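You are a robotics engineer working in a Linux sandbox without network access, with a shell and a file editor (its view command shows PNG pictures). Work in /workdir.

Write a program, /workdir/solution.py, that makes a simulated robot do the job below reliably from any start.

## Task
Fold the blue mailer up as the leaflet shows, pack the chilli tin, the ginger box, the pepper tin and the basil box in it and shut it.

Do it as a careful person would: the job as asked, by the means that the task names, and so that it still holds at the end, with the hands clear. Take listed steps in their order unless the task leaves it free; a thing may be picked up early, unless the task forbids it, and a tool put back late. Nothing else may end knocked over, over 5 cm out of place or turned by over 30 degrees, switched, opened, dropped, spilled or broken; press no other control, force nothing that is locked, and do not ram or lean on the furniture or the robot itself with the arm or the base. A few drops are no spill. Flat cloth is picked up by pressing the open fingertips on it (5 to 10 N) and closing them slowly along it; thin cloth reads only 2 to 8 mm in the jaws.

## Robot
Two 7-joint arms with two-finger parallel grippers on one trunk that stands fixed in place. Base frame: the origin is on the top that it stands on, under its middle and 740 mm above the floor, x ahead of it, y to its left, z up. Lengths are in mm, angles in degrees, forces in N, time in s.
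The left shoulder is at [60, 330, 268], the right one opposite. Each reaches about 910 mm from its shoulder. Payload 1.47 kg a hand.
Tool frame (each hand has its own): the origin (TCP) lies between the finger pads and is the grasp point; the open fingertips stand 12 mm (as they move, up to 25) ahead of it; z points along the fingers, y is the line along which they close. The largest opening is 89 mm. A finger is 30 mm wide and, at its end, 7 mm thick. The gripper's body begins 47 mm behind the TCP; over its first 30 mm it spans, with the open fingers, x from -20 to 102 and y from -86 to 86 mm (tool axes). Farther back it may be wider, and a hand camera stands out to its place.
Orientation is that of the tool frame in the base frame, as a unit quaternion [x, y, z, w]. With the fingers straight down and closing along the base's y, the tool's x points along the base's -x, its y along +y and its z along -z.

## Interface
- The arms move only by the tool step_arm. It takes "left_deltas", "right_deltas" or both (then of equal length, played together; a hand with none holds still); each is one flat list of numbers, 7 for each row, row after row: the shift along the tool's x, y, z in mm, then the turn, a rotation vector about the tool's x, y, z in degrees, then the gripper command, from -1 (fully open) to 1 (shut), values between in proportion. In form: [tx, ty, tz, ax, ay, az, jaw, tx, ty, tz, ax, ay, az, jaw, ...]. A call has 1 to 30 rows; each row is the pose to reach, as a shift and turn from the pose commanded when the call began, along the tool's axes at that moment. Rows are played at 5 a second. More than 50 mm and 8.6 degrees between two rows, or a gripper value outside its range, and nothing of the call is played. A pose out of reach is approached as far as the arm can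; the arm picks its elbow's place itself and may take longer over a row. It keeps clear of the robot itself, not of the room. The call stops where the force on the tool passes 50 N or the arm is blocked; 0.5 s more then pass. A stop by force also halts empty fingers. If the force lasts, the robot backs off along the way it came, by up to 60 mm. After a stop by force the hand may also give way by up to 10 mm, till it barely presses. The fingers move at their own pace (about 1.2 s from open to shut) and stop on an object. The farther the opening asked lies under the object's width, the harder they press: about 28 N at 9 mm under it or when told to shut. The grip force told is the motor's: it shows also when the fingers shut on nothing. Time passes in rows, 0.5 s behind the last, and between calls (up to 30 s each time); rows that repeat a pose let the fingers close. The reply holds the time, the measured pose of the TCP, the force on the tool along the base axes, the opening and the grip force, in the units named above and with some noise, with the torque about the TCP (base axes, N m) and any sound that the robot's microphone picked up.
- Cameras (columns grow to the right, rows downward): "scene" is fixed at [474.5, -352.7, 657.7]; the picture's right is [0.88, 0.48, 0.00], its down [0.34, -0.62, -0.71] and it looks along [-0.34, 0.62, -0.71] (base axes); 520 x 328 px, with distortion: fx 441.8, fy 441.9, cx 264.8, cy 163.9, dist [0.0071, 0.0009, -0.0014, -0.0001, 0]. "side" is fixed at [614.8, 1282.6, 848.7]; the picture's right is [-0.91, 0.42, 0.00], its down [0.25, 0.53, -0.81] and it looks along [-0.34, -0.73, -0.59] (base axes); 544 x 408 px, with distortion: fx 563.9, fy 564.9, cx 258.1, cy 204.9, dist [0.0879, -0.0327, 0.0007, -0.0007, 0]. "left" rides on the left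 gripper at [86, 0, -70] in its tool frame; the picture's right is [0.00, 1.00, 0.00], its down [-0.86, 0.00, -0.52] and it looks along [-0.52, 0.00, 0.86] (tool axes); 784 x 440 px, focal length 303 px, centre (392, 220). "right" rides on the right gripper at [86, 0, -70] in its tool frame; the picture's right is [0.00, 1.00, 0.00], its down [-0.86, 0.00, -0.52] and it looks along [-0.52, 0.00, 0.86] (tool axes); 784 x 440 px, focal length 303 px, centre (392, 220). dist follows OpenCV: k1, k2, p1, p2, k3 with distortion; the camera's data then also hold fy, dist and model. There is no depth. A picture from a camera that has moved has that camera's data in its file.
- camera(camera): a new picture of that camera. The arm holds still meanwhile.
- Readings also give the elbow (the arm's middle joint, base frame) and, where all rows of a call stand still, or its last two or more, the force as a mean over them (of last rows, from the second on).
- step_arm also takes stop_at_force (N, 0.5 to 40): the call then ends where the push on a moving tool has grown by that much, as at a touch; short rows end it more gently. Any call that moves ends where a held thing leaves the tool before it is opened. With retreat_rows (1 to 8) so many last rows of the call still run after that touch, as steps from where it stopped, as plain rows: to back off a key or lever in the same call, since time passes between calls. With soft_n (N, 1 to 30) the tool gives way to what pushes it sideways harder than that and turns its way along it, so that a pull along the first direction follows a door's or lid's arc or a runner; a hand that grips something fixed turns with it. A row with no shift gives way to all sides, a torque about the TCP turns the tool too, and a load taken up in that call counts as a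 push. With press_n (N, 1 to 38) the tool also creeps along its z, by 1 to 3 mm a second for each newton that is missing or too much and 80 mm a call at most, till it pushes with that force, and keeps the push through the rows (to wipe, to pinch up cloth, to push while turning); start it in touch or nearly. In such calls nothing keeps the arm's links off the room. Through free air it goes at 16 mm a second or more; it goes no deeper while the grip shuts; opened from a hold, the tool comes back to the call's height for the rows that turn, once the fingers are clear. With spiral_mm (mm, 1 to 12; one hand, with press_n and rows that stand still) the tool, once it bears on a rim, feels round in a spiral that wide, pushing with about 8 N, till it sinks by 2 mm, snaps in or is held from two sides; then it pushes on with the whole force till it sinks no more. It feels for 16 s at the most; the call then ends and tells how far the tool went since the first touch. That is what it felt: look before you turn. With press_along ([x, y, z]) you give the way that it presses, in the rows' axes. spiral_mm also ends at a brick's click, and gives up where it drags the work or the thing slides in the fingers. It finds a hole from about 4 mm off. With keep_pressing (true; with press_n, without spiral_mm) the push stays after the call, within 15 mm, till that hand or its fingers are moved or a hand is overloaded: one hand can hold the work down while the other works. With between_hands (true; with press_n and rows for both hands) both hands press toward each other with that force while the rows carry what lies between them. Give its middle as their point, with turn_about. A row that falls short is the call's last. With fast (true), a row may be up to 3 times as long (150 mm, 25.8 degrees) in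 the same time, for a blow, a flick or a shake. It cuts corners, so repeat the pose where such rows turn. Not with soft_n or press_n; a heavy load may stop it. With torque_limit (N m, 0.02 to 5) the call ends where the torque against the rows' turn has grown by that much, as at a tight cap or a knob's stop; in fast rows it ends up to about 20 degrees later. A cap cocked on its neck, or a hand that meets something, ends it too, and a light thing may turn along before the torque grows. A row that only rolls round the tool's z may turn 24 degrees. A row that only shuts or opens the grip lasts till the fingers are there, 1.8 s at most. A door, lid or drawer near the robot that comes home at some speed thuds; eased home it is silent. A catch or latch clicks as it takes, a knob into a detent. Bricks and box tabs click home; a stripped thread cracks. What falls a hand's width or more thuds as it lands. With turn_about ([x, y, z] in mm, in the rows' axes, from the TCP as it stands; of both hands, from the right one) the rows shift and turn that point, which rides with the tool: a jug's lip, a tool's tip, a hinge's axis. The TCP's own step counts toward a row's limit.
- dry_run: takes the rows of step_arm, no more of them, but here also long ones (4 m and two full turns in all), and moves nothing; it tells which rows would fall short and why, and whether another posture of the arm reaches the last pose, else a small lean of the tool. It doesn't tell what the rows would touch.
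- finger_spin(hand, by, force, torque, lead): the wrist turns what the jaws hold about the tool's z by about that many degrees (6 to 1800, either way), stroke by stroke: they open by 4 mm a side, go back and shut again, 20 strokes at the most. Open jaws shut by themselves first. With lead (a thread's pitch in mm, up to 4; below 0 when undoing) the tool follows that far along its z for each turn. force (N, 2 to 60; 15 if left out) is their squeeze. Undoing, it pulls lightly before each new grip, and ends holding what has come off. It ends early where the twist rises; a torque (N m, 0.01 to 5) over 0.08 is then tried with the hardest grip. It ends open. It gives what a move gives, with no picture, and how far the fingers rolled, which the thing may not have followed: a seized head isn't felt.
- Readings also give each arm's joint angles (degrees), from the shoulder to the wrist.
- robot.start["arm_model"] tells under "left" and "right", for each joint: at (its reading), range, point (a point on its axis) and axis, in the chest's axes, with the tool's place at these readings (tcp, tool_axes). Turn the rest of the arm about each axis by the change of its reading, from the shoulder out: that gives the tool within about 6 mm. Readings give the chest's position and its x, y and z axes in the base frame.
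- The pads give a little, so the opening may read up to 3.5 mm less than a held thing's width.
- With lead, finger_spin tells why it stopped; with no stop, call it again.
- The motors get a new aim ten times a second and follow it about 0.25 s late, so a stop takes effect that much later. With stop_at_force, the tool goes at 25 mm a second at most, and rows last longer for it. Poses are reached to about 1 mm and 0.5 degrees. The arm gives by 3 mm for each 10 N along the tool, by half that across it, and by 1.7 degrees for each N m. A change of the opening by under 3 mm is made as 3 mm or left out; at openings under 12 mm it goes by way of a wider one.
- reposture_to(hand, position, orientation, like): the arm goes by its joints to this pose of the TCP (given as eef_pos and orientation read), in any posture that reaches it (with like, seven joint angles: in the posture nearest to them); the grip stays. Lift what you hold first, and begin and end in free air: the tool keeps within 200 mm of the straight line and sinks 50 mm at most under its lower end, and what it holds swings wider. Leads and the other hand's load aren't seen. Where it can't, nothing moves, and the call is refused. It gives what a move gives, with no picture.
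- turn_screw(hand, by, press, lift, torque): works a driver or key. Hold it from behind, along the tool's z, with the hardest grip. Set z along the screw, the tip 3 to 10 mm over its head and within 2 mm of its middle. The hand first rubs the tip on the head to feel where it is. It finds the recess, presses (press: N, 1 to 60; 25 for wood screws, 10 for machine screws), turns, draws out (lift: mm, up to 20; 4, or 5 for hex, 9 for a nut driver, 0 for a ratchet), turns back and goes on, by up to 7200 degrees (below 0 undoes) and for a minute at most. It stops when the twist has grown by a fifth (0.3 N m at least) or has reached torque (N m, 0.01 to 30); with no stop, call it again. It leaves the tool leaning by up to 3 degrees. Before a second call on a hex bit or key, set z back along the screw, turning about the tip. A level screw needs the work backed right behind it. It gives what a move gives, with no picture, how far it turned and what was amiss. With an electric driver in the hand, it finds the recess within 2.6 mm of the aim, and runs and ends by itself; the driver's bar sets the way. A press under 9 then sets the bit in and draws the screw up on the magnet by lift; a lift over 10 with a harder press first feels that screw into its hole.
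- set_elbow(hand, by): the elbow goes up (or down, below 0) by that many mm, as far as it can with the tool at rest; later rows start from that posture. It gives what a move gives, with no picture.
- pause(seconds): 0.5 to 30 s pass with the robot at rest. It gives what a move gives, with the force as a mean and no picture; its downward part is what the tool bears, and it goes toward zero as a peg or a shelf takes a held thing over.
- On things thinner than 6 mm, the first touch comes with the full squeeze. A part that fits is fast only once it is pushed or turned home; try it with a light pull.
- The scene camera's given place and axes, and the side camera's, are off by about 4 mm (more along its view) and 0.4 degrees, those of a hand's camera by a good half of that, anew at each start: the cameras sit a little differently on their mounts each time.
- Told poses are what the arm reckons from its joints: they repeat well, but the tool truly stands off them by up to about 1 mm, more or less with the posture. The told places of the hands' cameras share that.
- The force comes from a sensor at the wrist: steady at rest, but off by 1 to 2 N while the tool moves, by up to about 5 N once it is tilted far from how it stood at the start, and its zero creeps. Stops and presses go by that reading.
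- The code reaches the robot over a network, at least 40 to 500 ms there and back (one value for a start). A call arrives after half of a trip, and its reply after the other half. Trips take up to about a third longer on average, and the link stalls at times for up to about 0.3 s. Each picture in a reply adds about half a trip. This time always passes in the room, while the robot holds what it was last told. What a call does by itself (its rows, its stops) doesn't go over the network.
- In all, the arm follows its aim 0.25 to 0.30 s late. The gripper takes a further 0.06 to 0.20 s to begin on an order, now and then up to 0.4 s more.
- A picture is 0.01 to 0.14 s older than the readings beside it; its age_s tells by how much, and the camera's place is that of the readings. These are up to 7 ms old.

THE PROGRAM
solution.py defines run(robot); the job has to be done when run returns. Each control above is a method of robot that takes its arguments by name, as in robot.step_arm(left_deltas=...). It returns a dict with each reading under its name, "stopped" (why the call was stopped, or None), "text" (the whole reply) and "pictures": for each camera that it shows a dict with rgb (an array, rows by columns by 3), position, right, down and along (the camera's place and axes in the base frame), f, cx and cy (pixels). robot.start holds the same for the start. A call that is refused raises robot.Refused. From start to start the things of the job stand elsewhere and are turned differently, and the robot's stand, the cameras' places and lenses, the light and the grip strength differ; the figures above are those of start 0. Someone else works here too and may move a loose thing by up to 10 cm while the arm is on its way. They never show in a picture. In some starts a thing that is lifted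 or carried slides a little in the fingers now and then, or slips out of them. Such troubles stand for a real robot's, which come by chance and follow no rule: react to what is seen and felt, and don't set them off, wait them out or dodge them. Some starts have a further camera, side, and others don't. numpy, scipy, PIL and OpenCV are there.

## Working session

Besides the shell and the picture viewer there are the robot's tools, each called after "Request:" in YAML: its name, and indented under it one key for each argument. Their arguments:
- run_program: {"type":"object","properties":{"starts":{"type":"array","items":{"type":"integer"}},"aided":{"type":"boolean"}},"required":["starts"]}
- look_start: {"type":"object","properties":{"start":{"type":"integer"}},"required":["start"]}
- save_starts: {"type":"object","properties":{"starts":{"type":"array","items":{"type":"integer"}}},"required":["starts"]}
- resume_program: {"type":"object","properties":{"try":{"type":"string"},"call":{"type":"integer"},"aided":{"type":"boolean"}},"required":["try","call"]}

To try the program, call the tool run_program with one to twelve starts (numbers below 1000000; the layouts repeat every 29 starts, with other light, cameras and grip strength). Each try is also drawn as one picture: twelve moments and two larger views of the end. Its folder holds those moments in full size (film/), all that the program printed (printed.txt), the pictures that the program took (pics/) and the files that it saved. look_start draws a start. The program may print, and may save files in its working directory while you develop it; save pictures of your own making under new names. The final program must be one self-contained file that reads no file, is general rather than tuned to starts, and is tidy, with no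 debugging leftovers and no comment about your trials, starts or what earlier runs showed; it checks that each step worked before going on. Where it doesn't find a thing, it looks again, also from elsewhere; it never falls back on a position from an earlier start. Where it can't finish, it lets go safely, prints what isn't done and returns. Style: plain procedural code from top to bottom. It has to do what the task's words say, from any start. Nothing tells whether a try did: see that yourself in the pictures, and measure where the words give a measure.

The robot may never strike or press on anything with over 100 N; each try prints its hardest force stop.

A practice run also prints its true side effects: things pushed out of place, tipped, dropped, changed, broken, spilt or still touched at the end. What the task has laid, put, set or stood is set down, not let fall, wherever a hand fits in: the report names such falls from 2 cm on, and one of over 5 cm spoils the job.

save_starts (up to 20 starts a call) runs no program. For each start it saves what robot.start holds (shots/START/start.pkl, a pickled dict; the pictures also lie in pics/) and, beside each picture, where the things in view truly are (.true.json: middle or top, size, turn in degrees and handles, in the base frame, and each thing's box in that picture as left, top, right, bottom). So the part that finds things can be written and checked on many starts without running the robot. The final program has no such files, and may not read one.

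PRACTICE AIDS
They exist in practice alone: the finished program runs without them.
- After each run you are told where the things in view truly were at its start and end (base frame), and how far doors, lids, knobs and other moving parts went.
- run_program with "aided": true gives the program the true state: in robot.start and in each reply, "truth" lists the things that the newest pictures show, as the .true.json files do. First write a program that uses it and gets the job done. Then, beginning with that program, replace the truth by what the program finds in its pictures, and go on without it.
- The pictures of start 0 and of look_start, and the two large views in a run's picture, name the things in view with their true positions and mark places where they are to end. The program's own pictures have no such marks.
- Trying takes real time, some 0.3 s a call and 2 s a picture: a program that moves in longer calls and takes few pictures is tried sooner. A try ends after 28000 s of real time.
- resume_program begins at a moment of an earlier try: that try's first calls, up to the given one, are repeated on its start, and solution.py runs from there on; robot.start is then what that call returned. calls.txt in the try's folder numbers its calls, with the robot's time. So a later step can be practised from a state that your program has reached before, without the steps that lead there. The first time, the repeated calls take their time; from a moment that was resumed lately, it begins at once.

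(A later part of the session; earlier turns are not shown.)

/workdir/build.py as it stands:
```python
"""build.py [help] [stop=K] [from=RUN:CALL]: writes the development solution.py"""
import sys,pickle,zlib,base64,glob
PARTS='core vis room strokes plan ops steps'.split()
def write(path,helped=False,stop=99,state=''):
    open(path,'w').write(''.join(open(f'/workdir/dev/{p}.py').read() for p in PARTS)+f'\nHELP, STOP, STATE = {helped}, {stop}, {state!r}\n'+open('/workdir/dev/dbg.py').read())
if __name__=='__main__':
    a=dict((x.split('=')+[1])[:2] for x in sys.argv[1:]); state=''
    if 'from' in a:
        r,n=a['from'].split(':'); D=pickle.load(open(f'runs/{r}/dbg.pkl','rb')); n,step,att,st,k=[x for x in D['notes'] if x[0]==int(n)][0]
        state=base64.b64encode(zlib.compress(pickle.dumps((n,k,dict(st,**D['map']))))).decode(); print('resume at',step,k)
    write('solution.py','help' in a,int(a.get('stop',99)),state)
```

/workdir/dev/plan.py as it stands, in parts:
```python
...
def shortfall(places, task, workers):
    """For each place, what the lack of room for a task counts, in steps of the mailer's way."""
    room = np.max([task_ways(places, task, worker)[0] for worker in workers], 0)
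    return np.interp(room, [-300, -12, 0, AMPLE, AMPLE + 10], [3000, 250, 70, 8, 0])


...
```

```bash
cd /workdir && export OMP_NUM_THREADS=1 OPENBLAS_NUM_THREADS=1 && sed -i 's/\[3000, 250, 70, 8, 0\]/[3000, 500, 150, 12, 0]/' dev/plan.py && cat dev/mock.py l.sh && time python dev/dry.py 0 21 2>&1 | cut -c1-200
```

```text
"""A kinematic stand-in for the robot, to catch plain bugs before a real try."""
import sys,time; sys.path.insert(0,'.')
import tr,numpy as np,runpy
from scipy.spatial.transform import Rotation as Ro
class Mock:
    class Refused(Exception): pass
    def __init__(s,n): s.start=tr.start(n); s.r=dict(s.start); s.T=tr.truth(n)
    def out(s,dt): s.r['time_s']+=dt+0.25; return dict(s.r,stopped=None,truth=list(s.T.values()))
    def step_arm(s,**k):
        for h in('left','right'):
            if h+'_deltas' in k:
                A=np.reshape(k[h+'_deltas'],(-1,7)); a=A[-1]; R=Ro.from_quat(s.r[h+'_orientation']); f=3 if k.get('fast') else 1
                assert len(A)<=30 and np.linalg.norm(np.diff(np.vstack([np.zeros(3),A[:,:3]]),axis=0),axis=1).max()<=50*f
                s.r[h+'_eef_pos']=(s.r[h+'_eef_pos']+R.apply(a[:3])).tolist(); s.r[h+'_orientation']=(R*Ro.from_rotvec(np.radians(a[3:6]))).as_quat().tolist(); s.r[h+'_opening']=round((1-a[6])*44.4,1)
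        return s.out(len(A)*.2+.5)
    def reposture_to(s,hand,position,orientation,like): s.r[hand+'_eef_pos']=position; s.r[hand+'_orientation']=orientation; s.r[hand+'_joint angles']=np.round(like).tolist(); return s.out(2)
    def pause(s,seconds): return s.out(seconds)
    def camera(s,camera): return s.out(0)
if __name__=='__main__':
    g={}; exec(open('solution.py').read(),g); S=g['S']
    see=g['see']
    def see2(tag='',cams=()):
        if 'place' not in S: see(tag)
        print('##',tag,round(S['reply']['time_s']),round(time.process_time(),1))
    def need(n,lo,hi=999): S['angles'][n]=lo+12
    g['see']=see2; g['need']=need; lk=g['look']; g['look']=lambda tag='',cams=('scene',): lk(tag,cams) if 'place' not in S else None
    if len(sys.argv)>2: g['S']['x']=1; b=g['begin']; g['begin']=lambda r:(b(r),lk(),S.update(place=np.array(eval(sys.argv[2]),float)))
    g['begin'](g['Spy'](Mock(int(sys.argv[1])))); g['main']()
#!/bin/bash
cd /workdir; for d in $(ls -d runs/* | tail -${1:-1}); do echo "== $d"; cat $d/log.txt; done
######## 0
== 0 t=0 cpu=1 survey 
== 4 t=6 cpu=1 raise_front 
   way 13851 13774 135 116 5 [172.5  50.6 376.4] 12
   way 13761 13684 92 74 4 [182.3  56.6 376.9] 25
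   way 13504 13438 129 113 5 [175.5  44.8 380.5] 36
   way 13773 13704 104 86 4 [180.5  52.7 381. ] 48
   way 13399 13325 101 68 3 [178.9  59.1 384.6] 58
   way 13454 13380 82 34 2 [177.4  54.6 388.2] 67
   route right 4 [440.1 -53.8 220. ] [ 367.3 -106.7  220. ] [233.8 218.5  80. ] [261.  304.3  80. ]
   plan 16 right (array([45., 44., 28.]), 0) [1]
   route left -1 [489.3 138.7 220. ] [498.7 498.3 220. ] [318. 271.  80.] [200.8 105.8  80. ]
== 67 t=138 cpu=68 crease_back 
   way 10590 9929 35 32 7 [258.9  46.8 335.3] 73
   plan 23 right (array([-40., 103.,  28.]), 0) [6]
== 83 t=171 cpu=73 raise_back 
   plan 23 left (array([-214.,    0.,   28.]), 180) [4]
== 95 t=197 cpu=73 fold_ears  1 True
   way 9841 9251 29 23 7 [318.9  26.8 635.3] 76
   route right -28 [ 64.4 136.1 345. ] [  62.  -110.1  345. ] [ 260.9 -240.6  345. ] [ 407.  -175.5  345. ]
   plan 19 right (array([-72. , -61.5,  39. ]), 180) [0 2 0]
   route right -8 [ 446.  -162.2  170. ] [ 241.2 -131.3  170. ]
== 128 t=267 cpu=82 raise_strip  1
   plan 24 right (array([-72. , -61.5,  39. ]), 180) [0]
== 140 t=295 cpu=82 fold_ears  -1 False
   way 10553 9909 10 4 4 [318.9 -33.2 985.3] 83
   plan 19 left (array([ 72. , -61.5,  39. ]), 0) [0 2]
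   route left 17 [443.8 157.1 125. ] [479.8 298.9 125. ] [299.1 197.7 125. ] [239.5 123.9 125. ]
== 164 t=351 cpu=84 roll_first_wall  1
   way 11175 10516 6 3 4 [318.9  26.8 985.3] 85
   plan 22 right (array([-102. ,    3.1,   79.5]), 180) [1 0]
   rim 1.0 57.99999999999997
== 196 t=408 cpu=85 raise_strip  -1
   way 13441 12650 24 18 5 [318.9 -53.2 985.3] 88
   plan 19 left (array([ 72. , -61.5,  39. ]), 0) [1 0]
== 216 t=449 cpu=88 roll_second_wall  -1
   plan 19 left (array([ 72. , -61.5,  39. ]), 0) [1 0]
   rim 1.0 57.99999999999997
== 229 t=474 cpu=88 pack  chilli tin
   pick rooms {'left': 20, 'right': -246.34935642798405}
   plan 39 left None [0]
   route left 3 [317.1  47.2 170. ] [256.5 113.8 170. ] [285.1 539.8  80. ] [351.  601.1  80. ]
   route left -2 [351.  601.1 295. ] [285.1 539.8 295. ] [288.1  -5.5 295. ] [338.7 -79.9 295. ]
== 255 t=519 cpu=89 pack  ginger box
   pick rooms {'left': 14.231056256176608, 'right': -220.05275645314669}
   plan 39 left None [0]
== 271 t=543 cpu=89 pack  pepper tin
   pick rooms {'left': 20, 'right': -200.36414384502666}
   plan 39 left None [0]
   route left 0 [192.  581.1 125. ] [222.7 477.9 125. ] [117.1 -38.3 125. ] [282.9 -75.4 125. ]
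== 291 t=575 cpu=89 pack  basil box
   pick rooms {'left': 14.231056256176608, 'right': -187.2025186013259}
   plan 39 left None [0]
   route left -4 [289.8 -54.9 150. ] [127.4 -21.9 150. ] [176.9 516.2  80. ] [111.7 571.1  80. ]
== 308 t=603 cpu=90 fold_wing  1
   way 15047 14009 34 16 3 [318.9 -13.2 985.3] 96
   plan 18 right (array([-64.,  64., 218.]), 180) [1]
== 326 t=637 cpu=96 fold_wing  -1
   plan 26 left (array([ 64.,  64., 218.]), 0) [1]
== 337 t=661 cpu=96 tip_flap 
   plan 13 left (array([119. , -22. ,  86.3]), 0) [0 0 1]
   route right -12 [377.5 -82.2 283. ] [ 287.3 -130.1  230. ]
   route left 0 [431.1 147.4 156. ] [471.1 285.4 156. ] [466.7 175.  280. ] [389.2  45.2 280. ]
== 356 t=690 cpu=97 fold_flap 
== 360 t=703 cpu=97 shut_lid 
   route left 22 [277.   -9.8 150. ] [380.1  84.9 150. ] [351.   85.6 220. ] [249.9   0.8 220. ]
end 374 66 734
######## 21
== 0 t=0 cpu=97 survey 
== 3 t=5 cpu=97 raise_front 
   way 10488 9986 282 0 1 [168.5 130.3 109.7] 104
   plan -4 left (array([-45.,  44.,  28.]), 0) [1]
== 20 t=39 cpu=104 crease_back 
   way 7821 7021 48 45 14 [228.5  10.3 239.7] 121
   route right 5 [142.2  73.1  80. ] [124.3 -15.1  80. ] [ 294.7 -159.6  220. ] [ 367.5 -106.7  220. ]
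   plan 31 left (array([ 80., 103.,  28.]), 90) [3]
== 40 t=81 cpu=121 raise_back 
   plan 25 right (array([-214.,    0.,   28.]), 180) [2]
== 51 t=105 cpu=121 fold_ears  -1 True
   way 6723 6038 65 41 18 [288.5 190.3 449.7] 130
   plan 13 right (array([ 72. , -61.5,  39. ]), 0) [0 2 1]
== 80 t=172 cpu=130 raise_strip  -1
   plan 19 right (array([ 72. , -61.5,  39. ]), 0) [1]
== 91 t=199 cpu=130 fold_ears  1 False
   way 7175 6477 15 9 7 [228.5 130.3 759.7] 132
   plan 20 left (array([-72. , -61.5,  39. ]), 180) [0 2]
   route right -3 [314.4 -47.7 220. ] [ 395.6 -151.7  220. ] [338.2 -63.7  98.8] [230.3  15.4  98.8]
== 114 t=254 cpu=133 roll_first_wall  -1
   way 7808 7038 10 1 2 [228.5 130.3 769.7] 134
   plan 17 right (array([102. ,   3.1,  79.5]), 0) [0 0]
   rim 1.0 58.0
== 143 t=307 cpu=134 raise_strip  1
   way 9873 8982 27 23 8 [268.5  -9.7 799.7] 137
   route left -1 [292.  210.1 345. ] [394.5 436.6 345. ] [484.4 219.2 345. ] [236.3  29.3 345. ]
   plan 22 left (array([-72. , -61.5,  39. ]), 180) [0 0]
== 175 t=369 cpu=139 roll_second_wall  1
   plan 22 left (array([-72. , -61.5,  39. ]), 180) [0 0]
   rim 1.0 58.0
== 187 t=393 cpu=139 pack  chilli tin
   pick rooms {'left': -29.591027558329998, 'right': -132.4506941641515}
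   plan 30 left None [0]
== 206 t=421 cpu=139 pack  ginger box
   pick rooms {'left': -41.603492506975186, 'right': -124.76541073270334}
   plan 30 left None [0]
== 222 t=444 cpu=139 pack  pepper tin
   pick rooms {'left': 2.7806263381967398, 'right': -124.81734531006259}
   plan 30 left None [0]
   route left -3 [240.6 -39.1 150. ] [355.9  44.9 150. ] [145.3 532.7  80. ] [205.9 487.4  80. ]
   route left -10 [205.9 487.4 125. ] [306.4   8.8 125. ]
== 241 t=474 cpu=140 pack  basil box
   pick rooms {'left': 17.721359549995796, 'right': -123.93467088696218}
   plan 30 left None [0]
== 256 t=495 cpu=140 fold_wing  1
   way 10854 9765 43 29 12 [ 228.5  -49.7 1049.7] 148
   plan 21 right (array([-64.,  64., 218.]), 180) [1]
== 275 t=535 cpu=148 fold_wing  -1
   plan 23 right (array([ 64.,  64., 218.]), 0) [1]
   route right -49 [ 431.8 -251.1  220. ] [ 343.8 -269.8  220. ] [117.9  32.  156. ] [132.1 120.9 156. ]
fold wing: the right arm has no clear way
== 286 t=549 cpu=150 fold_wing 1 -1
   plan 23 right (array([ 64.,  64., 218.]), 0) [1]
   route right -49 [ 431.8 -251.1  220. ] [ 343.8 -269.8  220. ] [117.9  32.  156. ] [132.1 120.9 156. ]
fold wing: the right arm has no clear way
== 292 t=556 cpu=151 fold_wing 2 -1
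   plan 23 right (array([ 64.,  64., 218.]), 0) [1]
   route right -49 [ 431.8 -251.1  220. ] [ 343.8 -269.8  220. ] [117.9  32.  156. ] [132.1 120.9 156. ]
fold wing: the right arm has no clear way
FAILED fold wing
end 298 54 563
real	2m32.723s
user	2m31.963s
sys	0m0.301s
```

```bash
cd /workdir && python build.py help
```

```text
(no output)
```

Request:
run_program:
  starts: [0,2,26,5]
  aided: true

```text
start 0: the program ran to its end; ended at 620 s after 379 calls; force stops 0; side effects: parcel right dust is still touched; picture: runs/036_start0/film.png
truly, at the start (base frame, mm): blue mailer middle [214.0, 170.0, 2.0], turned 56.0 degrees; chilli tin middle [342.0, 600.0, 15.0], turned 97.0 degrees; blue mailer inside top [211.0, 172.0, 3.0], turned 56.0 degrees; ginger box middle [262.0, 590.0, 15.0], turned 97.0 degrees; pepper tin middle [183.0, 580.0, 15.0], turned 97.0 degrees; basil box middle [103.0, 570.0, 15.0], turned 97.0 degrees; green napkin middle [203.0, 836.0, 18.0], its own corners [[233.0, 820.0, 1.0], [243.0, 941.0, 10.0], [107.0, 831.0, 51.0], [133.0, 759.0, 1.0]], 30% lying open; blue checked towel middle [-76.0, 843.0, 16.0], its own corners [[58.0, 832.0, 1.0], [13.0, 906.0, 5.0], [-216.0, 831.0, 3.0], [-114.0, 706.0, 1.0]], 30% lying open; white parts tray middle [223.0, 585.0, 6.0], turned 97.0 degrees; blue mailer front wall middle [291.0, 119.0, 2.0], turned to 0.0 degrees (shut 90.0, open 0.0); blue mailer right front ear middle [361.0, 226.0, 2.0], turned to -0.0 degrees (shut 90.0, open 0.0); blue mailer left front ear middle [220.0, 13.0, 2.0], turned to -0.0 degrees (shut 90.0, open 0.0); blue mailer right outer wall middle [289.0, 283.0, 2.0], turned to 0.0 degrees (shut 90.0, open 0.0); blue mailer right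 wall top middle [308.0, 312.0, 2.0], turned to 0.0 degrees (shut 90.0, open 0.0); blue mailer left outer wall middle [139.0, 58.0, 2.0], turned to 0.0 degrees (shut 90.0, open 0.0); blue mailer right inner wall middle [327.0, 340.0, 2.0], turned to 0.0 degrees (shut 90.0, open 0.0)
truly, at the end (base frame, mm): blue mailer middle [237.0, 152.0, 2.0], turned 23.0 degrees; chilli tin middle [342.0, 600.0, 15.0], turned 97.0 degrees; blue mailer inside top [235.0, 156.0, 3.0], turned 23.0 degrees; ginger box middle [262.0, 590.0, 15.0], turned 97.0 degrees; pepper tin middle [183.0, 580.0, 15.0], turned 97.0 degrees; basil box middle [103.0, 570.0, 15.0], turned 97.0 degrees; blue mailer right lid wing middle [301.0, 294.0, 118.0], turned to -6.8 degrees (shut 90.0, open 0.0); blue mailer tuck flap middle [185.0, 273.0, 200.0], turned to -0.7 degrees (shut 90.0, open 0.0); blue mailer left front ear middle [168.0, 58.0, 42.0], turned to 89.0 degrees (shut 90.0, open 0.0); blue mailer lid middle [196.0, 246.0, 118.0], turned to -0.4 degrees (shut 90.0, open 0.0); blue mailer front wall middle [269.0, 77.0, 26.0], turned to 50.2 degrees (shut 90.0, open 0.0); blue mailer right back ear middle [311.0, 233.0, 39.0], turned to 89.6 degrees (shut 90.0, open 0.0); blue mailer left inner wall middle [90.0, 90.0, 79.0], turned to 16.4 degrees (shut 90.0, open 0.0); blue mailer left wall top middle [96.0, 92.0, 45.0], turned to 25.6 degrees (shut 90.0, open 0.0); blue mailer left outer wall middle [119.0, 102.0, 22.0], turned to 39.7 degrees (shut 90.0, open 0.0); blue mailer left back ear middle [124.0, 153.0, 39.0], turned to 82.8 degrees (shut 90.0, open 0.0)
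truly, parts that move: blue mailer front wall turns from 90 (shut) to 0 (open) degrees: 0 at the start, 0 to 108.1 on the way, 50.2 at the end; blue mailer right front ear turns from 90 (shut) to 0 (open) degrees: -0 at the start, -0 to -0 on the way, 0 at the end; blue mailer left front ear turns from 90 (shut) to 0 (open) degrees: -0 at the start, -0 to 155.6 on the way, 89 at the end; blue mailer right outer wall turns from 90 (shut) to 0 (open) degrees: 0 at the start, 0 to 0.3 on the way, 0.1 at the end; blue mailer right wall top turns from 90 (shut) to 0 (open) degrees: 0 at the start, 0 to 0 on the way, -0 at the end; blue mailer left outer wall turns from 90 (shut) to 0 (open) degrees: 0 at the start, 0 to 87.3 on the way, 39.7 at the end; blue mailer right inner wall turns from 90 (shut) to 0 (open) degrees: 0 at the start, 0 to 0 on the way, -0 at the end; blue mailer right back ear turns from 90 (shut) to 0 (open) degrees: 0 at the start, -1 to 157.4 on the way, 89.6 at the end

start 2: the program ran to its end; ended at 245 s after 144 calls; force stops 0; side effects: none; picture: runs/036_start2/film.png
truly, at the start (base frame, mm): blue mailer middle [296.0, 37.0, 2.0], turned 117.0 degrees; chilli tin middle [126.0, 580.0, 15.0], turned -92.0 degrees; blue mailer inside top [292.0, 35.0, 3.0], turned 117.0 degrees; ginger box middle [206.0, 577.0, 15.0], turned -92.0 degrees; pepper tin middle [286.0, 575.0, 15.0], turned -92.0 degrees; basil box middle [366.0, 572.0, 15.0], turned -92.0 degrees; blue checked towel middle [-26.0, 793.0, 16.0], its own corners [[108.0, 782.0, 1.0], [63.0, 856.0, 5.0], [-166.0, 781.0, 3.0], [-64.0, 656.0, 1.0]], 30% lying open; blue mailer left front ear middle [435.0, -35.0, 2.0], turned to -0.0 degrees (shut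 90.0, open 0.0); blue mailer front wall middle [378.0, 79.0, 2.0], turned to 0.0 degrees (shut 90.0, open 0.0); blue mailer left outer wall middle [357.0, -84.0, 2.0], turned to 0.0 degrees (shut 90.0, open 0.0); green napkin middle [253.0, 786.0, 18.0], its own corners [[283.0, 770.0, 1.0], [293.0, 891.0, 10.0], [157.0, 781.0, 51.0], [183.0, 709.0, 1.0]], 30% lying open; blue mailer left wall top middle [373.0, -115.0, 2.0], turned to 0.0 degrees (shut 90.0, open 0.0); blue mailer left inner wall middle [388.0, -145.0, 2.0], turned to 0.0 degrees (shut 90.0, open 0.0); blue mailer right front ear middle [320.0, 192.0, 2.0], turned to -0.0 degrees (shut 90.0, open 0.0); white parts tray middle [246.0, 576.0, 6.0], turned -92.0 degrees; blue mailer left back ear middle [272.0, -118.0, 2.0], turned to 0.0 degrees (shut 90.0, open 0.0)
truly, at the end (base frame, mm): blue mailer middle [270.0, 25.0, 18.0], turned 116.0 degrees; chilli tin middle [126.0, 580.0, 15.0], turned -92.0 degrees; blue mailer inside top [266.0, 23.0, 18.0], turned 116.0 degrees; ginger box middle [206.0, 577.0, 15.0], turned -92.0 degrees; pepper tin middle [286.0, 575.0, 15.0], turned -92.0 degrees; basil box middle [366.0, 572.0, 15.0], turned -92.0 degrees; blue mailer left front ear middle [389.0, -59.0, 62.0], turned to 0.0 degrees (shut 90.0, open 0.0); blue mailer front wall middle [334.0, 56.0, 63.0], turned to 52.2 degrees (shut 90.0, open 0.0); blue mailer left outer wall middle [329.0, -97.0, 18.0], turned to 0.1 degrees (shut 90.0, open 0.0); blue mailer left wall top middle [344.0, -128.0, 18.0], turned to -0.0 degrees (shut 90.0, open 0.0); blue mailer right lid wing middle [55.0, 49.0, 3.0], turned to 0.6 degrees (shut 90.0, open 0.0); blue mailer left inner wall middle [359.0, -159.0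, 18.0], turned to -0.0 degrees (shut 90.0, open 0.0); blue mailer right front ear middle [279.0, 170.0, 62.0], turned to -0.0 degrees (shut 90.0, open 0.0); blue mailer right back ear middle [134.0, 101.0, 3.0], turned to 0.6 degrees (shut 90.0, open 0.0); blue mailer lid middle [106.0, -55.0, 3.0], turned to -2.0 degrees (shut 90.0, open 0.0); blue mailer back wall middle [188.0, -15.0, 3.0], turned to 16.7 degrees (shut 90.0, open 0.0)
truly, parts that move: blue mailer left front ear turns from 90 (shut) to 0 (open) degrees: -0 at the start, -0 to -0 on the way, 0 at the end; blue mailer front wall turns from 90 (shut) to 0 (open) degrees: 0 at the start, 0 to 109.3 on the way, 52.2 at the end; blue mailer left outer wall turns from 90 (shut) to 0 (open) degrees: 0 at the start, 0 to 0.1 on the way, 0.1 at the end; blue mailer left wall top turns from 90 (shut) to 0 (open) degrees: 0 at the start, 0 to 0 on the way, -0 at the end; blue mailer left inner wall turns from 90 (shut) to 0 (open) degrees: 0 at the start, 0 to 0 on the way, -0 at the end; blue mailer right front ear turns from 90 (shut) to 0 (open) degrees: -0 at the start, -0 to -0 on the way, -0 at the end; blue mailer left back ear turns from 90 (shut) to 0 (open) degrees: 0 at the start, 0 to 0 on the way, 0 at the end; blue mailer back wall turns from 90 (shut) to 0 (open) degrees: -0 at the start, -0 to 68.7 on the way, 16.7 at the end

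start 26: the program ran to its end; ended at 277 s after 170 calls; force stops 0; side effects: none; picture: runs/036_start26/film.png
truly, at the start (base frame, mm): blue mailer middle [256.0, 196.0, 2.0], turned 84.0 degrees; chilli tin middle [348.0, 570.0, 15.0], turned 79.0 degrees; blue mailer inside top [252.0, 197.0, 3.0], turned 84.0 degrees; ginger box middle [269.0, 586.0, 15.0], turned 79.0 degrees; pepper tin middle [191.0, 602.0, 15.0], turned 79.0 degrees; basil box middle [113.0, 618.0, 15.0], turned 79.0 degrees; blue mailer left front ear middle [335.0, 60.0, 2.0], turned to -0.0 degrees (shut 90.0, open 0.0); blue mailer right inner wall middle [277.0, 399.0, 2.0], turned to 0.0 degrees (shut 90.0, open 0.0); blue mailer right front ear middle [360.0, 314.0, 2.0], turned to -0.0 degrees (shut 90.0, open 0.0); blue mailer right wall top middle [274.0, 365.0, 2.0], turned to 0.0 degrees (shut 90.0, open 0.0); blue mailer right outer wall middle [270.0, 331.0, 2.0], turned to 0.0 degrees (shut 90.0, open 0.0); blue mailer front wall middle [349.0, 187.0, 2.0], turned to 0.0 degrees (shut 90.0, open 0.0); blue mailer left wall top middle [239.0, 27.0, 2.0], turned to 0.0 degrees (shut 90.0, open 0.0); blue mailer left outer wall middle [243.0, 62.0, 2.0], turned to 0.0 degrees (shut 90.0, open 0.0); blue mailer left inner wall middle [236.0, -7.0, 2.0], turned to 0.0 degrees (shut 90.0, open 0.0); white parts tray middle [230.0, 594.0, 6.0], turned 79.0 degrees
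truly, at the end (base frame, mm): blue mailer middle [184.0, 28.0, 2.0], turned 33.0 degrees; chilli tin middle [348.0, 570.0, 15.0], turned 79.0 degrees; blue mailer inside top [182.0, 31.0, 3.0], turned 33.0 degrees; ginger box middle [269.0, 586.0, 15.0], turned 79.0 degrees; pepper tin middle [191.0, 602.0, 15.0], turned 79.0 degrees; basil box middle [113.0, 618.0, 15.0], turned 79.0 degrees; blue mailer right front ear middle [333.0, 32.0, 28.0], turned to 0.0 degrees (shut 90.0, open 0.0); blue mailer front wall middle [226.0, -37.0, 28.0], turned to 59.4 degrees (shut 90.0, open 0.0); blue mailer right outer wall middle [298.0, 101.0, 2.0], turned to 0.0 degrees (shut 90.0, open 0.0); blue mailer right wall top middle [327.0, 120.0, 2.0], turned to -0.0 degrees (shut 90.0, open 0.0); blue mailer right inner wall middle [356.0, 138.0, 2.0], turned to -0.0 degrees (shut 90.0, open 0.0); blue mailer left front ear middle [119.0, -106.0, 28.0], turned to 0.0 degrees (shut 90.0, open 0.0); blue mailer right back ear middle [241.0, 174.0, 2.0], turned to 0.0 degrees (shut 90.0, open 0.0); blue mailer back wall middle [134.0, 106.0, 2.0], turned to 0.0 degrees (shut 90.0, open 0.0); blue mailer left outer wall middle [71.0, -46.0, 2.0], turned to 0.0 degrees (shut 90.0, open 0.0); blue mailer left wall top middle [42.0, -65.0, 2.0], turned to -0.0 degrees (shut 90.0, open 0.0)
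truly, parts that move: blue mailer left front ear turns from 90 (shut) to 0 (open) degrees: -0 at the start, -0 to -0 on the way, 0 at the end; blue mailer right inner wall turns from 90 (shut) to 0 (open) degrees: 0 at the start, 0 to 0 on the way, -0 at the end; blue mailer right front ear turns from 90 (shut) to 0 (open) degrees: -0 at the start, -0 to -0 on the way, 0 at the end; blue mailer right wall top turns from 90 (shut) to 0 (open) degrees: 0 at the start, 0 to 0 on the way, -0 at the end; blue mailer right outer wall turns from 90 (shut) to 0 (open) degrees: 0 at the start, 0 to 0.1 on the way, 0 at the end; blue mailer front wall turns from 90 (shut) to 0 (open) degrees: 0 at the start, 0 to 109.6 on the way, 59.4 at the end; blue mailer left wall top turns from 90 (shut) to 0 (open) degrees: 0 at the start, 0 to 0 on the way, -0 at the end; blue mailer left outer wall turns from 90 (shut) to 0 (open) degrees: 0 at the start, 0 to 0.2 on the way, 0 at the end

start 5: the program ran to its end; ended at 603 s after 396 calls; force stops 0; side effects: none; picture: runs/036_start5/film.png
truly, at the start (base frame, mm): blue mailer middle [229.0, 147.0, 2.0], turned 108.0 degrees; chilli tin middle [225.0, 520.0, 15.0], turned 89.0 degrees; blue mailer inside top [225.0, 146.0, 3.0], turned 108.0 degrees; ginger box middle [145.0, 522.0, 15.0], turned 89.0 degrees; pepper tin middle [65.0, 524.0, 15.0], turned 89.0 degrees; basil box middle [-15.0, 526.0, 15.0], turned 89.0 degrees; green napkin middle [153.0, 786.0, 18.0], its own corners [[183.0, 770.0, 1.0], [193.0, 891.0, 10.0], [57.0, 781.0, 51.0], [83.0, 709.0, 1.0]], 30% lying open; blue mailer left front ear middle [355.0, 53.0, 2.0], turned to -0.0 degrees (shut 90.0, open 0.0); blue mailer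 left wall top middle [281.0, -15.0, 2.0], turned to 0.0 degrees (shut 90.0, open 0.0); blue mailer left outer wall middle [270.0, 18.0, 2.0], turned to 0.0 degrees (shut 90.0, open 0.0); blue mailer left inner wall middle [291.0, -48.0, 2.0], turned to 0.0 degrees (shut 90.0, open 0.0); blue mailer front wall middle [318.0, 175.0, 2.0], turned to 0.0 degrees (shut 90.0, open 0.0); blue checked towel middle [-126.0, 793.0, 16.0], its own corners [[8.0, 782.0, 1.0], [-37.0, 856.0, 5.0], [-266.0, 781.0, 3.0], [-164.0, 656.0, 1.0]], 30% lying open; white parts tray middle [105.0, 523.0, 6.0], turned 89.0 degrees; blue mailer left back ear middle [181.0, -2.0, 2.0], turned to 0.0 degrees (shut 90.0, open 0.0); blue mailer back wall middle [141.0, 119.0, 2.0], turned to -0.0 degrees (shut 90.0, open 0.0)
truly, at the end (base frame, mm): blue mailer middle [223.0, 134.0, 2.0], turned 55.0 degrees; chilli tin middle [225.0, 520.0, 15.0], turned 89.0 degrees; blue mailer inside top [220.0, 137.0, 3.0], turned 55.0 degrees; ginger box middle [145.0, 522.0, 15.0], turned 89.0 degrees; pepper tin middle [65.0, 524.0, 15.0], turned 89.0 degrees; basil box middle [-15.0, 526.0, 15.0], turned 89.0 degrees; blue mailer right lid wing middle [203.0, 288.0, 118.0], turned to 0.3 degrees (shut 90.0, open 0.0); blue mailer left front ear middle [212.0, 19.0, 42.0], turned to 86.9 degrees (shut 90.0, open 0.0); blue mailer right front ear middle [333.0, 192.0, 41.0], turned to 68.5 degrees (shut 90.0, open 0.0); blue mailer right back ear middle [246.0, 253.0, 38.0], turned to 67.0 degrees (shut 90.0, open 0.0); blue mailer left inner wall middle [157.0, 38.0, 68.0], turned to 73.1 degrees (shut 90.0, open 0.0); blue mailer lid middle [138.0, 193.0, 117.0], turned to -0.4 degrees (shut 90.0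, open 0.0); blue mailer front wall middle [289.0, 89.0, 27.0], turned to 54.2 degrees (shut 90.0, open 0.0); blue mailer right outer wall middle [299.0, 246.0, 2.0], turned to 1.0 degrees (shut 90.0, open 0.0); blue mailer tuck flap middle [114.0, 210.0, 200.0], turned to 1.1 degrees (shut 90.0, open 0.0); blue mailer right wall top middle [319.0, 274.0, 3.0], turned to 0.8 degrees (shut 90.0, open 0.0)
truly, parts that move: blue mailer left front ear turns from 90 (shut) to 0 (open) degrees: -0 at the start, -0 to 155 on the way, 86.9 at the end; blue mailer left wall top turns from 90 (shut) to 0 (open) degrees: 0 at the start, -0.2 to 79.7 on the way, 32.2 at the end; blue mailer left outer wall turns from 90 (shut) to 0 (open) degrees: 0 at the start, -0.3 to 90.4 on the way, 48.6 at the end; blue mailer left inner wall turns from 90 (shut) to 0 (open) degrees: 0 at the start, 0 to 136.1 on the way, 73.1 at the end; blue mailer front wall turns from 90 (shut) to 0 (open) degrees: 0 at the start, 0 to 110.1 on the way, 54.2 at the end; blue mailer left back ear turns from 90 (shut) to 0 (open) degrees: 0 at the start, -4.1 to 147.3 on the way, 83.9 at the end; blue mailer back wall turns from 90 (shut) to 0 (open) degrees: -0 at the start, -0 to 92.2 on the way, 71.4 at the end; blue mailer right front ear turns from 90 (shut) to 0 (open) degrees: -0 at the start, -0 to 150.5 on the way, 68.5 at the end
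```

```bash
cd /workdir && for s in 0 2; do echo "#### $s"; cut -c1-190 runs/036_start$s/log.txt; done
```

```text
#### 0
== 0 t=0 cpu=0 survey 
## 34 see0 t=39 [212.4 170.7  56.4] [-1.6  0.7  0.4]    
   {'chi': [342, 601], 'gin': [261, 591], 'pep': [182, 581], 'bas': [103, 569]}
== 34 t=39 cpu=31 raise_front 
   way 13165 13090 135 116 5 [172.4  50.7 376.4] 41
## 40 see1 t=74 [212.7 170.6  56.6] [-1.3  0.6  0.6] s0.6 520/550    
## 49 see2 t=86 [239.8 241.3  75.1] [-1.2  0.3  0.1] s0.6 624/658    
   way 12957 12887 137 93 4 [179.8  61.3 385.1] 52
## 55 see3 t=100 [240.7 240.9  74.9] [-0.3 -0.1 -0.1] s0.4 441/474    
## 64 see4 t=112 [206.8 167.3  61. ] [-0.2  0.3 -0. ] s0.5 503/518    
   way 13214 13145 152 130 5 [166.8  47.3 381. ] 63
## 72 see5 t=131 [206.2 167.7  61.1] [-0.8  0.7  0.1] s0.6 356/372    
## 81 see6 t=143 [226.9 239.1  80.1] [-1.1  0.1  0.1] s0.6 451/505    
   way 13177 13115 163 93 4 [166.9  59.1 380.1] 71
## 87 see7 t=156 [227.  238.9  79.9] [-1.  -0.1 -0.1] s0.8 301/326    
## 96 see8 t=168 [202.9 161.7  65.7] [-1.1 -0.3 -0.3] s0.7 349/368    
   way 13460 13373 153 79 3 [162.9  61.7 385.7] 80
## 101 see9 t=179 [203.1 161.6  65.6] [-0.9 -0.4 -0.4] s0.7 272/293    
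## 110 see10 t=191 [175.6  80.4  49.6] [-1.4 -0.6 -0.4] s0.7 322/358    
   way 13042 12973 51 32 2 [175.6  40.4 389.6] 89
   route right 6 [ 367.3 -106.7  220. ] [ 294.5 -159.6  220. ] [227.1 206.2  80. ] [253.9 292.2  80. ]
## 117 see11 t=208 [176.   81.8  49.4] [-1.   0.8 -0.6] s0.7 390/455    
## 126 see12 t=221 [178.9  29.7  27.4] [-1.1  0.7  0.4] s0.7 575/611    
   plan 19 right (array([45., 44., 28.]), 0) [1]
   route left 10 [489.3 138.7 220. ] [414.7 466.1 220. ] [272.4 272.9  80. ] [198.6  89.4  80. ]
   refused left it found no way there; nothing moved [ 220.   -15.  -188.     0.    -0.    87.4] [-20.3, -16.7, -0.7, 135.5, -0.2, 61.1, 30.9]
raise front: the left arm fell short
== 130 t=227 cpu=89 raise_front 1
## 134 see13 t=227 [179.1  29.6  27.4] [-0.9  0.6  0.4] s0.7 564/591    front=0/0 back=-0/-0 lid=1/0 flap=-1/-0 rfe=0/0 rbe=-0/0 rw=-1/0 ro=-1/0 rt=0/-0 ri=1/0 lfe=0 lbe=-1 lw=1 lo=0 lt=0 li
   plan 19 right (array([45., 44., 28.]), 0) [1]
## 142 see14 t=241 [179.5  29.7  27.3] [-0.5  0.7  0.3] s0.6 493/525    
## 155 see15 t=262 [177.8  29.4  26.3] [-1.2 -0.6  0.3] s0.8 315/341 55/57    front=13/13
## 164 see16 t=273 [177.2  31.2  25.5] [-0.8  1.2  0.5] s0.9 341/495 31/62    front=58/59
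== 164 t=273 cpu=98 crease_back 
   way 10130 9499 35 29 8 [ 297.2 -108.8  365.5] 103
## 174 see17 t=288 [177.   30.6  25.6] [-1.   0.6  0.6] s0.7 474/531    
## 182 see18 t=298 [176.6  32.5  25.5] [-1.4  1.5 -0.5] s0.7 416/478    
## 187 see19 t=303 [ 295.8 -109.9  365.7] [-2.2  0.1 -0.3] s0.7 475/542    
   plan 32 right (array([-80., 103.,  28.]), 0) [6]
## 202 see20 t=323 [ 296.4 -109.9  365.4] [-1.6  0.1 -0.6] s0.7 469/544 0/0    back=31/31
== 202 t=323 cpu=104 raise_back 
   plan 20 right (array([-214.,    0.,   28.]), 180) [4]
## 210 see21 t=333 [ 294.6 -100.6  366.3] [-1.4  0.4  0.3] s0.6 427/476    
   refused right it found no way there; nothing moved [609.8  65.9 -98.    0.   -0.   30.4] [34.9, -20.4, -11.1, 147.0, -4.9, 53.1, 21.9]
## 223 see22 t=354 [ 294.8 -103.2  366.1] [-1.2 -0.2  0.1] s0.7 552/601 60/68    back=76/76
== 224 t=356 cpu=105 fold_ears  -1 True
   way 9530 8946 35 31 12 [314.8 116.8 466.1] 109
   route right 7 [324.2  87.6 210. ] [372.3 163.7 210. ] [ 607.7 -213.7  345. ] [ 519.6 -232.4  345. ]
   route left -5 [  82.1 -123.9  170. ] [ 77.7 -34.  170. ] [ 329.  -108.6  170. ] [ 376.  -185.3  170. ]
## 237 see23 t=376 [ 295.9 -102.2  366.1] [-1.1 -0.2  0.1] s1.0 427/470    
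fold ears: the fingers have no hold on the front
== 248 t=400 cpu=110 fold_ears 1 -1 True
## 252 see24 t=400 [295.4 -87.3 367.2] [-0.6 -0.3  0.2] s1.1 471/516    front=51/50 back=70/71 lid=2/1 flap=2/1 rfe=0/0 rbe=1/-1 rw=4/0 ro=1/-0 rt=-0/-0 ri=2/-0 lfe=2 lbe=3 lw=3 lo=2 lt=-2 l
   way 9018 8355 34 31 12 [295.4 132.7 467.2] 121
## 257 see25 t=414 [295.5 -87.5 367.2] [-0.5 -0.5  0.2] s0.9 444/485    
## 265 see26 t=428 [297.3 -88.5 367.7] [-0.7 -0.5  0.7] s1.3 375/434    
## 270 see27 t=435 [295.8 129.2 466.7] [-3.2  1.2 -0.3] s1.5 277/343 UNSURE   
   plan 21 right (array([ 72. , -61.5,  39. ]), 0) [0 2 1]
## 280 see28 t=453 [297.8 128.5 467.1] [-1.2 -0.5  0.1] s0.6 489/578 15/18    lbe=84/83
## 290 see29 t=471 [296.5 129.1 466.9] [-1.5  0.1 -0.1] s0.8 382/444 13/14    lfe=88/89
== 290 t=471 cpu=123 raise_strip  -1
   plan 30 right (array([ 72. , -61.5,  39. ]), 0) [1]
## 305 see30 t=500 [294.8 128.4 467.4] [-3.2 -0.6  0.4] s0.8 444/528 59/63 21/24 103/113    lo=44 lt=25/26 li=16/16
== 305 t=500 cpu=124 fold_ears  1 False
   way 9866 9064 12 9 8 [234.8 128.4 757.4] 126
## 311 see31 t=509 [238.3 130.  757.2] [-2.7  3.   0.2] s1.2 471/573    
   plan 22 left (array([-72. , -61.5,  39. ]), 180) [0 2]
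   route right 3 [314.2 -47.7 220. ] [ 395.4 -151.7  220. ] [342.6 -65.6 170. ] [235.1  15.1 170. ]
## 321 see32 t=523 [234.  138.4 756.9] [ 1.   0.4 -0.1] s0.6 500/543    
fold ears: the fingers have no hold on the front
== 333 t=548 cpu=127 fold_ears 1 1 False
## 337 see33 t=548 [224.6 148.5 756.1] [0.6 0.5 0.1] s0.7 624/683    front=51/50 back=68 lid=-0 flap=4 rfe=1/0 rbe=-1 rw=0 ro=0/0 rt=-0/-0 ri=-0 lfe=88/89 lbe=82/83 lw=3/0 lo=42/43 lt=24/26 
   plan 22 left (array([-72. , -61.5,  39. ]), 180) [0 2]
## 342 see34 t=555 [225.  148.4 756.1] [1.  0.4 0.1] s0.6 547/596    
fold ears: the fingers have no hold on the front
== 353 t=579 cpu=132 fold_ears 2 1 False
## 357 see35 t=579 [218.1 155.6 755.7] [ 0.1  0.6 -0.3] s0.7 616/661    front=51/50 back=68 lid=-2/0 flap=8 rfe=0/0 rbe=-1 rw=-0 ro=0/0 rt=-0 ri=0 lfe=89/89 lbe=83/83 lw=5/0 lo=43/43 lt=22/2
   plan 16 left (array([-72. , -61.5,  39. ]), 180) [0 2]
## 362 see36 t=587 [218.5 155.8 755.7] [ 0.5  0.8 -0.3] s0.6 542/572    
## 370 see37 t=597 [216.1 158.8 755.7] [-0.9  0.8  0.7] s0.7 501/569    
  #375 t=615 l fold_over tip [154.2  83.6  22.2] F [2.4 0.4 1. ] oF [ 0.5 -2.8  2.5] op 0.0 stopped in row 17 (left hand): the arm was blocked 
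fold ears: stopped in row 17 (left hand): the arm was blocked; the commanded pose is now the measured one
FAILED fold ears
end 379 620.3 139
#### 2
== 0 t=0 cpu=0 survey 
## 34 see0 t=41 [296.8  36.2 116.8] [ 0.8 -0.8 -0.2]    
   {'chi': [125, 579], 'gin': [206, 577], 'pep': [285, 574], 'bas': [366, 572]}
== 34 t=41 cpu=30 raise_front 
   plan 24 left (array([-45.,  44.,  28.]), 0) [3]
## 40 see1 t=77 [297.1  36.7 116.9] [ 1.1 -0.3 -0.1] s0.7 539/585    
## 54 see2 t=102 [296.4  37.9 117.3] [ 1.4 -0.1  0.3] s1.0 377/395 50/53    front=18/18
## 63 see3 t=115 [296.2  37.3 117.3] [ 1.2 -0.7  0.3] s0.7 514/582 68/71    front=60/60
== 63 t=115 cpu=32 crease_back 
   plan 36 right (array([ 80., 103.,  28.]), 180) [1]
## 71 see4 t=125 [295.9  37.3 117.2] [ 0.9 -0.7  0.2] s0.6 542/700    
crease back: the fingers have no hold on the front
== 82 t=149 cpu=33 crease_back 1
## 86 see5 t=149 [285.6  31.8 116.3] [ 0.6 -0.2  0.3] s0.8 613/812    front=61/60 back=0/-0 lid=-1 flap=-0 rfe=-0/-0 rbe=-0 rw=-0 ro=-0/0 rt=-0/-0 ri=1 lfe=1/0 lbe=1/0 lw=-1 lo=-0/0 lt=0/-0 
   plan 35 right (array([ 80., 103.,  28.]), 180) [1]
## 91 see6 t=158 [285.4  31.7 116.3] [ 0.4 -0.3  0.3] s0.7 515/671    
## 104 see7 t=179 [281.8  29.6 116.2] [-0.2 -0.4  0.2] s0.7 566/613    
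## 121 see8 t=207 [285.8  31.2 116.3] [ 0.8 -0.8  0.3] s0.7 529/570 1/2    back=9/9
crease back: the back wall has stayed flat
== 124 t=213 cpu=44 crease_back 2
## 128 see9 t=213 [279.3  27.6 116.2] [2.3 0.6 0.2] s0.8 453/721  BAD tilt 15 front=77/52 back=3/17 lid=-3/-2 flap=-2 rfe=90/-0 rbe=-1/1 rw=0/1 ro=0 rt=4 ri=6 lfe=4/0 lbe=1 lw=-0 lo=2/0 lt=3
   plan 30 right (array([ 40., 103.,  28.]), 180) [1]
## 133 see10 t=221 [279.2  27.7 116.2] [2.2 0.7 0.2] s0.9 333/608 UNSURE  tilt 15 back=5/17
crease back: the fingers have no hold on the front
FAILED crease back
end 144 245.2 50
```

```bash
cd /workdir && for s in 26 5; do echo "#### $s"; cut -c1-190 runs/036_start$s/log.txt; done
```

```text
#### 26
== 0 t=0 cpu=0 survey 
## 33 see0 t=34 [256.  196.2  84.2] [-0.   0.2  0.2]    
   {'chi': [348, 567], 'gin': [269, 584], 'pep': [191, 601], 'bas': [113, 616]}
== 33 t=34 cpu=32 raise_front 
   way 12505 12433 70 59 3 [256.   76.2 404.2] 42
## 39 see1 t=67 [255.7 196.   84.2] [-0.3 -0.   0.2] s0.6 496/553    
## 48 see2 t=78 [234.7 118.3  69.9] [-0.3  0.3 -0.1] s0.6 561/582    
   way 12821 12765 71 60 3 [194.7  18.3 389.9] 53
## 53 see3 t=91 [234.7 118.   69.9] [-0.3  0.  -0.1] s0.6 556/580    
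## 62 see4 t=102 [194.7  47.3  55.7] [-0.3 -0.7 -0.3] s0.6 538/552    
   way 12801 12742 43 32 2 [194.7   7.3 395.7] 63
## 70 see5 t=120 [194.9  47.7  55.8] [-0.1 -0.3 -0.2] s0.6 345/367    
## 79 see6 t=131 [204.3  -3.7  33.8] [ 0.3 -0.7 -0.2] s0.7 485/518    
   plan 22 right (array([45., 44., 28.]), 0) [1]
## 87 see7 t=139 [204.3  -3.6  33.8] [ 0.3 -0.6 -0.2] s0.6 563/594    
## 100 see8 t=158 [201.7  -2.3  32. ] [-0.3 -0.3 -0. ] s0.8 380/417 76/78    front=14/14
## 109 see9 t=168 [201.5  -2.5  31.6] [-0.5 -0.5 -0.4] s0.9 402/552 76/105    front=60/59
== 109 t=168 cpu=66 crease_back 
   way 9991 9354 28 25 7 [ 301.5 -122.5  361.6] 70
## 119 see10 t=183 [202.1  -1.9  31.6] [ 0.1  0.1 -0.4] s0.6 489/537    
crease back: the fingers have no hold on the front
== 130 t=205 cpu=70 crease_back 1
## 134 see11 t=205 [195.9   8.7  32.1] [-0.1 -0.3  0.1] s0.7 565/612    front=59/59 back=1/0 lid=-0 flap=-1 rfe=1/0 rbe=0/0 rw=-2/0 ro=-0/0 rt=0/-0 ri=1/-0 lfe=1/0 lbe=1 lw=0 lo=-0/0 lt=1 li
   way 9637 9107 29 26 8 [ 295.9 -111.3  362.1] 82
## 139 see12 t=219 [196.1   8.8  32.1] [ 0.1 -0.2  0.1] s0.6 470/522    
crease back: the fingers have no hold on the front
== 150 t=241 cpu=82 crease_back 2
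## 154 see13 t=241 [190.1  18.3  32.5] [0.1 0.3 0.5] s0.7 556/601    front=59/59 back=1/0 lid=-1 flap=-1 rfe=1/0 rbe=-0/0 rw=-2 ro=-0/0 rt=0/-0 ri=1/-0 lfe=1/0 lbe=1 lw=0 lo=-1/0 lt=1/-0 li=
   way 10075 9498 31 28 8 [ 290.1 -121.7  362.5] 95
## 159 see14 t=255 [190.3  18.4  32.5] [0.3 0.4 0.5] s0.6 460/509    
crease back: the fingers have no hold on the front
FAILED crease back
end 170 277.1 95
#### 5
== 0 t=0 cpu=0 survey 
## 33 see0 t=36 [230.2 146.8 107.7] [ 1.2 -0.2 -0.3]    
   {'chi': [226, 520], 'gin': [146, 522], 'pep': [67, 524], 'bas': [-14, 526]}
== 33 t=36 cpu=61 raise_front 
   plan 13 left (array([-45.,  44.,  28.]), 0) [3]
## 39 see1 t=72 [229.8 146.8 107.5] [ 0.8 -0.2 -0.5] s0.8 477/511    
## 53 see2 t=94 [229.  149.1 108.1] [-0.   0.1  0.1] s1.0 273/287 46/49    front=17/17
## 62 see3 t=105 [228.9 148.8 108.2] [-0.1 -0.2  0.2] s0.7 418/461 59/62    front=61/60
== 62 t=105 cpu=63 crease_back 
   way 7611 6796 45 42 14 [228.9   8.8 238.2] 76
## 72 see4 t=128 [229.1 148.1 108. ] [ 0.1 -0.9 -0. ] s0.6 568/624    
crease back: the fingers have no hold on the front
== 83 t=151 cpu=76 crease_back 1
## 87 see5 t=151 [217.5 144.1 107.4] [ 0.5 -0.9  0.4] s0.7 589/667    front=60/60 back=-1/0 lid=1/0 flap=0 rfe=-0/-0 rbe=1 rw=1 ro=-0 rt=0 ri=1 lfe=-0/0 lbe=-0/0 lw=-0/0 lo=-2/0 lt=1/0 li=2/
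   way 7733 6988 45 41 15 [257.5  44.1 247.4] 96
## 92 see6 t=172 [217.5 144.1 107.4] [ 0.5 -0.9  0.4] s0.6 557/626    
## 100 see7 t=182 [216.3 144.1 107. ] [ 0.3 -0.9  0. ] s0.6 524/582    
## 106 see8 t=190 [256.7  42.2 247.1] [ 0.7 -0.8 -0.9] s0.8 630/704    
   plan 23 left (array([ 80., 103.,  28.]), 90) [3]
   route right -1 [ 99.8  47.7 345. ] [ 90.4 -41.8 345. ] [ 256.6 -135.    80. ] [320.5 -71.5  80. ]
## 122 see9 t=214 [256.7  42.7 247.5] [ 1.7 -0.3 -0.5] s0.7 597/674 0/2    back=31/30
== 122 t=214 cpu=98 raise_back 
   plan 22 right (array([-214.,    0.,   28.]), 180) [2]
## 130 see10 t=221 [267.5  38.2 247.3] [ 0.5 -0.8  0.3] s0.5 664/716    
## 141 see11 t=240 [267.   38.6 247.1] [-0.  -0.4  0.1] s0.6 430/495 35/42    back=76/76
== 142 t=242 cpu=98 fold_ears  -1 True
   way 6710 5994 34 19 5 [287.  -41.4 267.1] 102
## 149 see12 t=251 [267.   39.2 247.2] [-0.   0.2  0.2] s0.7 589/645    
## 157 see13 t=265 [267.5  37.8 247.3] [0.5 0.8 0.3] s0.8 524/645    
## 163 see14 t=269 [285.9 -40.8 267. ] [ 0.9  0.2 -0. ] s1.0 397/499    
   plan 12 left (array([ 72. , -61.5,  39. ]), 0) [0 2 1]
   route left 6 [194.6 -75.5 125. ] [166.2   9.9 125. ] [325.  211.8 220. ] [407.2 175.2 220. ]
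   route right -14 [ 489.5 -139.   345. ] [ 192.7 -107.9  345. ]
## 176 see15 t=285 [300.  -41.5 267.5] [ 1.  -0.5  0.5] s0.8 599/660    
fold ears: the fingers have no hold on the front
== 187 t=307 cpu=104 fold_ears 1 -1 True
## 191 see16 t=307 [314.5 -42.8 268.2] [ 1.5 -0.8  0.2] s0.8 636/738  BAD  front=50/52 back=70 lid=-1/0 flap=24/1 rfe=-1/-0 rbe=-3/-1 rw=-5/0 ro=-2/0 rt=1/0 ri=2 lfe=0 lbe=-1/-1 lw=1/0 lo=-0
   way 6559 5777 51 15 2 [293. -42. 268.] 117
## 196 see17 t=322 [314.5 -42.6 268.2] [ 1.5 -0.6  0.2] s0.7 553/658    
## 204 see18 t=330 [317.4 -42.5 268. ] [1.4 0.5 0. ] s1.0 437/568    
## 209 see19 t=332 [295.3 -42.1 268.9] [ 3.3 -0.1  0.9] s0.9 473/599    
   way 6723 5952 38 0 1 [295.3 -42.1 268.9] 122
   plan 10 left (array([ 72. , -61.5,  39. ]), 0) [0 2 1]
## 218 see20 t=354 [295.3 -42.  268.9] [ 3.3 -0.   0.9] s0.6 383/525 27/27    lbe=84/84
   route left 12 [408.3 155.6 125. ] [446.8 285.2 125. ] [272.6 173.1 125. ] [206.1 109.8 125. ]
## 230 see21 t=376 [294.7 -41.2 268.3] [2.7 0.8 0.3] s0.8 487/621 16/17    lfe=89/88
== 230 t=376 cpu=123 raise_strip  -1
   plan 13 left (array([ 72. , -61.5,  39. ]), 0) [1]
## 246 see22 t=407 [295.9 -43.4 268.9] [ 3.9 -1.4  0.9] s0.8 429/607 30/65 5/5 93/96    lo=42 lt=28/27 li=17/18
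== 246 t=407 cpu=124 fold_ears  1 False
   way 6936 6150 16 10 7 [235.9  76.6 328.9] 125
## 253 see23 t=416 [235.4  72.7 328.1] [ 0.4 -1.3  0.1] s1.1 558/672    
   plan 19 right (array([-72. , -61.5,  39. ]), 180) [0 0]
## 263 see24 t=429 [242.5  82.1 328.6] [ 1.5 -1.9  0.6] s0.6 610/678    
## 271 see25 t=442 [242.5  84.  328.8] [ 2.5 -1.  -0.2] s0.6 510/633    
## 280 see26 t=459 [241.1  83.7 328.8] [ 1.1 -0.3 -0.2] s0.5 508/627 9/9    rbe=84/82
## 289 see27 t=474 [240.6  83.3 328.6] [ 0.6 -0.7 -0.4] s0.5 590/685 19/26  BAD  rfe=0/86
== 289 t=474 cpu=128 roll_first_wall  -1
   way 7601 6839 14 11 9 [240. 124. 409.] 129
## 295 see28 t=482 [241.9 124.2 407.9] [ 1.9  1.2 -0.1] s0.7 500/540    
   plan 21 right (array([102. ,   3.1,  79.5]), 0) [0 0]
   route left 24 [261.5  12.7 125. ] [357.8 100.7 125. ] [529. 297. 220.] [489.5 138.6 220. ]
## 307 see29 t=498 [232.4 131.5 408.1] [ 0.4 -0.5  0.1] s0.9 515/549    
## 315 see30 t=511 [231.3 132.3 408.1] [0.3 0.3 0.1] s1.2 470/521    
## 320 see31 t=513 [230.8 131.1 408.1] [-0.2 -0.9  0.1] s0.8 461/508    
## 327 see32 t=521 [230.4 131.  408.1] [-0.6 -1.   0.1] s0.6 462/500 43/45    back=94
## 333 see33 t=525 [230.6 131.2 408.1] [-0.4 -0.8  0.1] s0.6 551/595 96/108    front=92/92
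   rim 9.2 59.400000000000006
roll first wall: the left wall is not home
== 352 t=558 cpu=131 roll_first_wall 1 -1
## 356 see34 t=558 [198.  124.6 403.3] [-12.    8.6  -4.7] s1.3 237/722 UNSURE BAD tilt 18 front=73/86 back=22 lid=-4/-0 flap=-5 rfe=59/68 rbe=68/67 rw=64/0 ro=8 rt=-12 ri=-7 lfe=93/90 lbe=9
   way 9711 8968 18 15 2 [230. 116. 408.] 139
## 361 see35 t=568 [231.3 129.2 416.2] [ 3.3 -0.8  1.2] s1.1 480/655    front=83/53 lid=-6/-1 lbe=90/84 lo=91/54 li=135/74
roll first wall: the mailer has moved
== 362 t=569 cpu=139 roll_first_wall 2 -1
## 366 see36 t=569 [229.2 129.  415.5] [ 1.2 -1.   0.5] s0.8 634/707  BAD  front=54 back=75 lid=-4/-1 flap=5 rfe=69/68 rbe=67/67 rw=0/0 ro=2 rt=-1 ri=1 lfe=84/85 lbe=106/84 lw=-3/-1 lo=54/52
   plan 20 right (array([102. ,   3.1,  79.5]), 0) [0 0]
## 371 see37 t=578 [231.7 129.6 416.2] [ 3.7 -0.4  1.2] s1.0 537/688    front=80/52
## 379 see38 t=586 [229.3 129.5 416.5] [ 0.3 -0.5  0.5] s1.1 498/584    
   route left -5 [298.9 207.6 170. ] [271.7 223.8 125. ]
## 384 see39 t=588 [228.8 129.1 416.1] [-0.2 -0.9  0.1] s0.8 478/540    
## 391 see40 t=596 [228.9 129.3 416.1] [-1.1 -0.7  0.1] s0.9 419/471 53/53    back=73
roll first wall: the back wall has not come upright
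FAILED roll first wall
end 396 602.8 148
```

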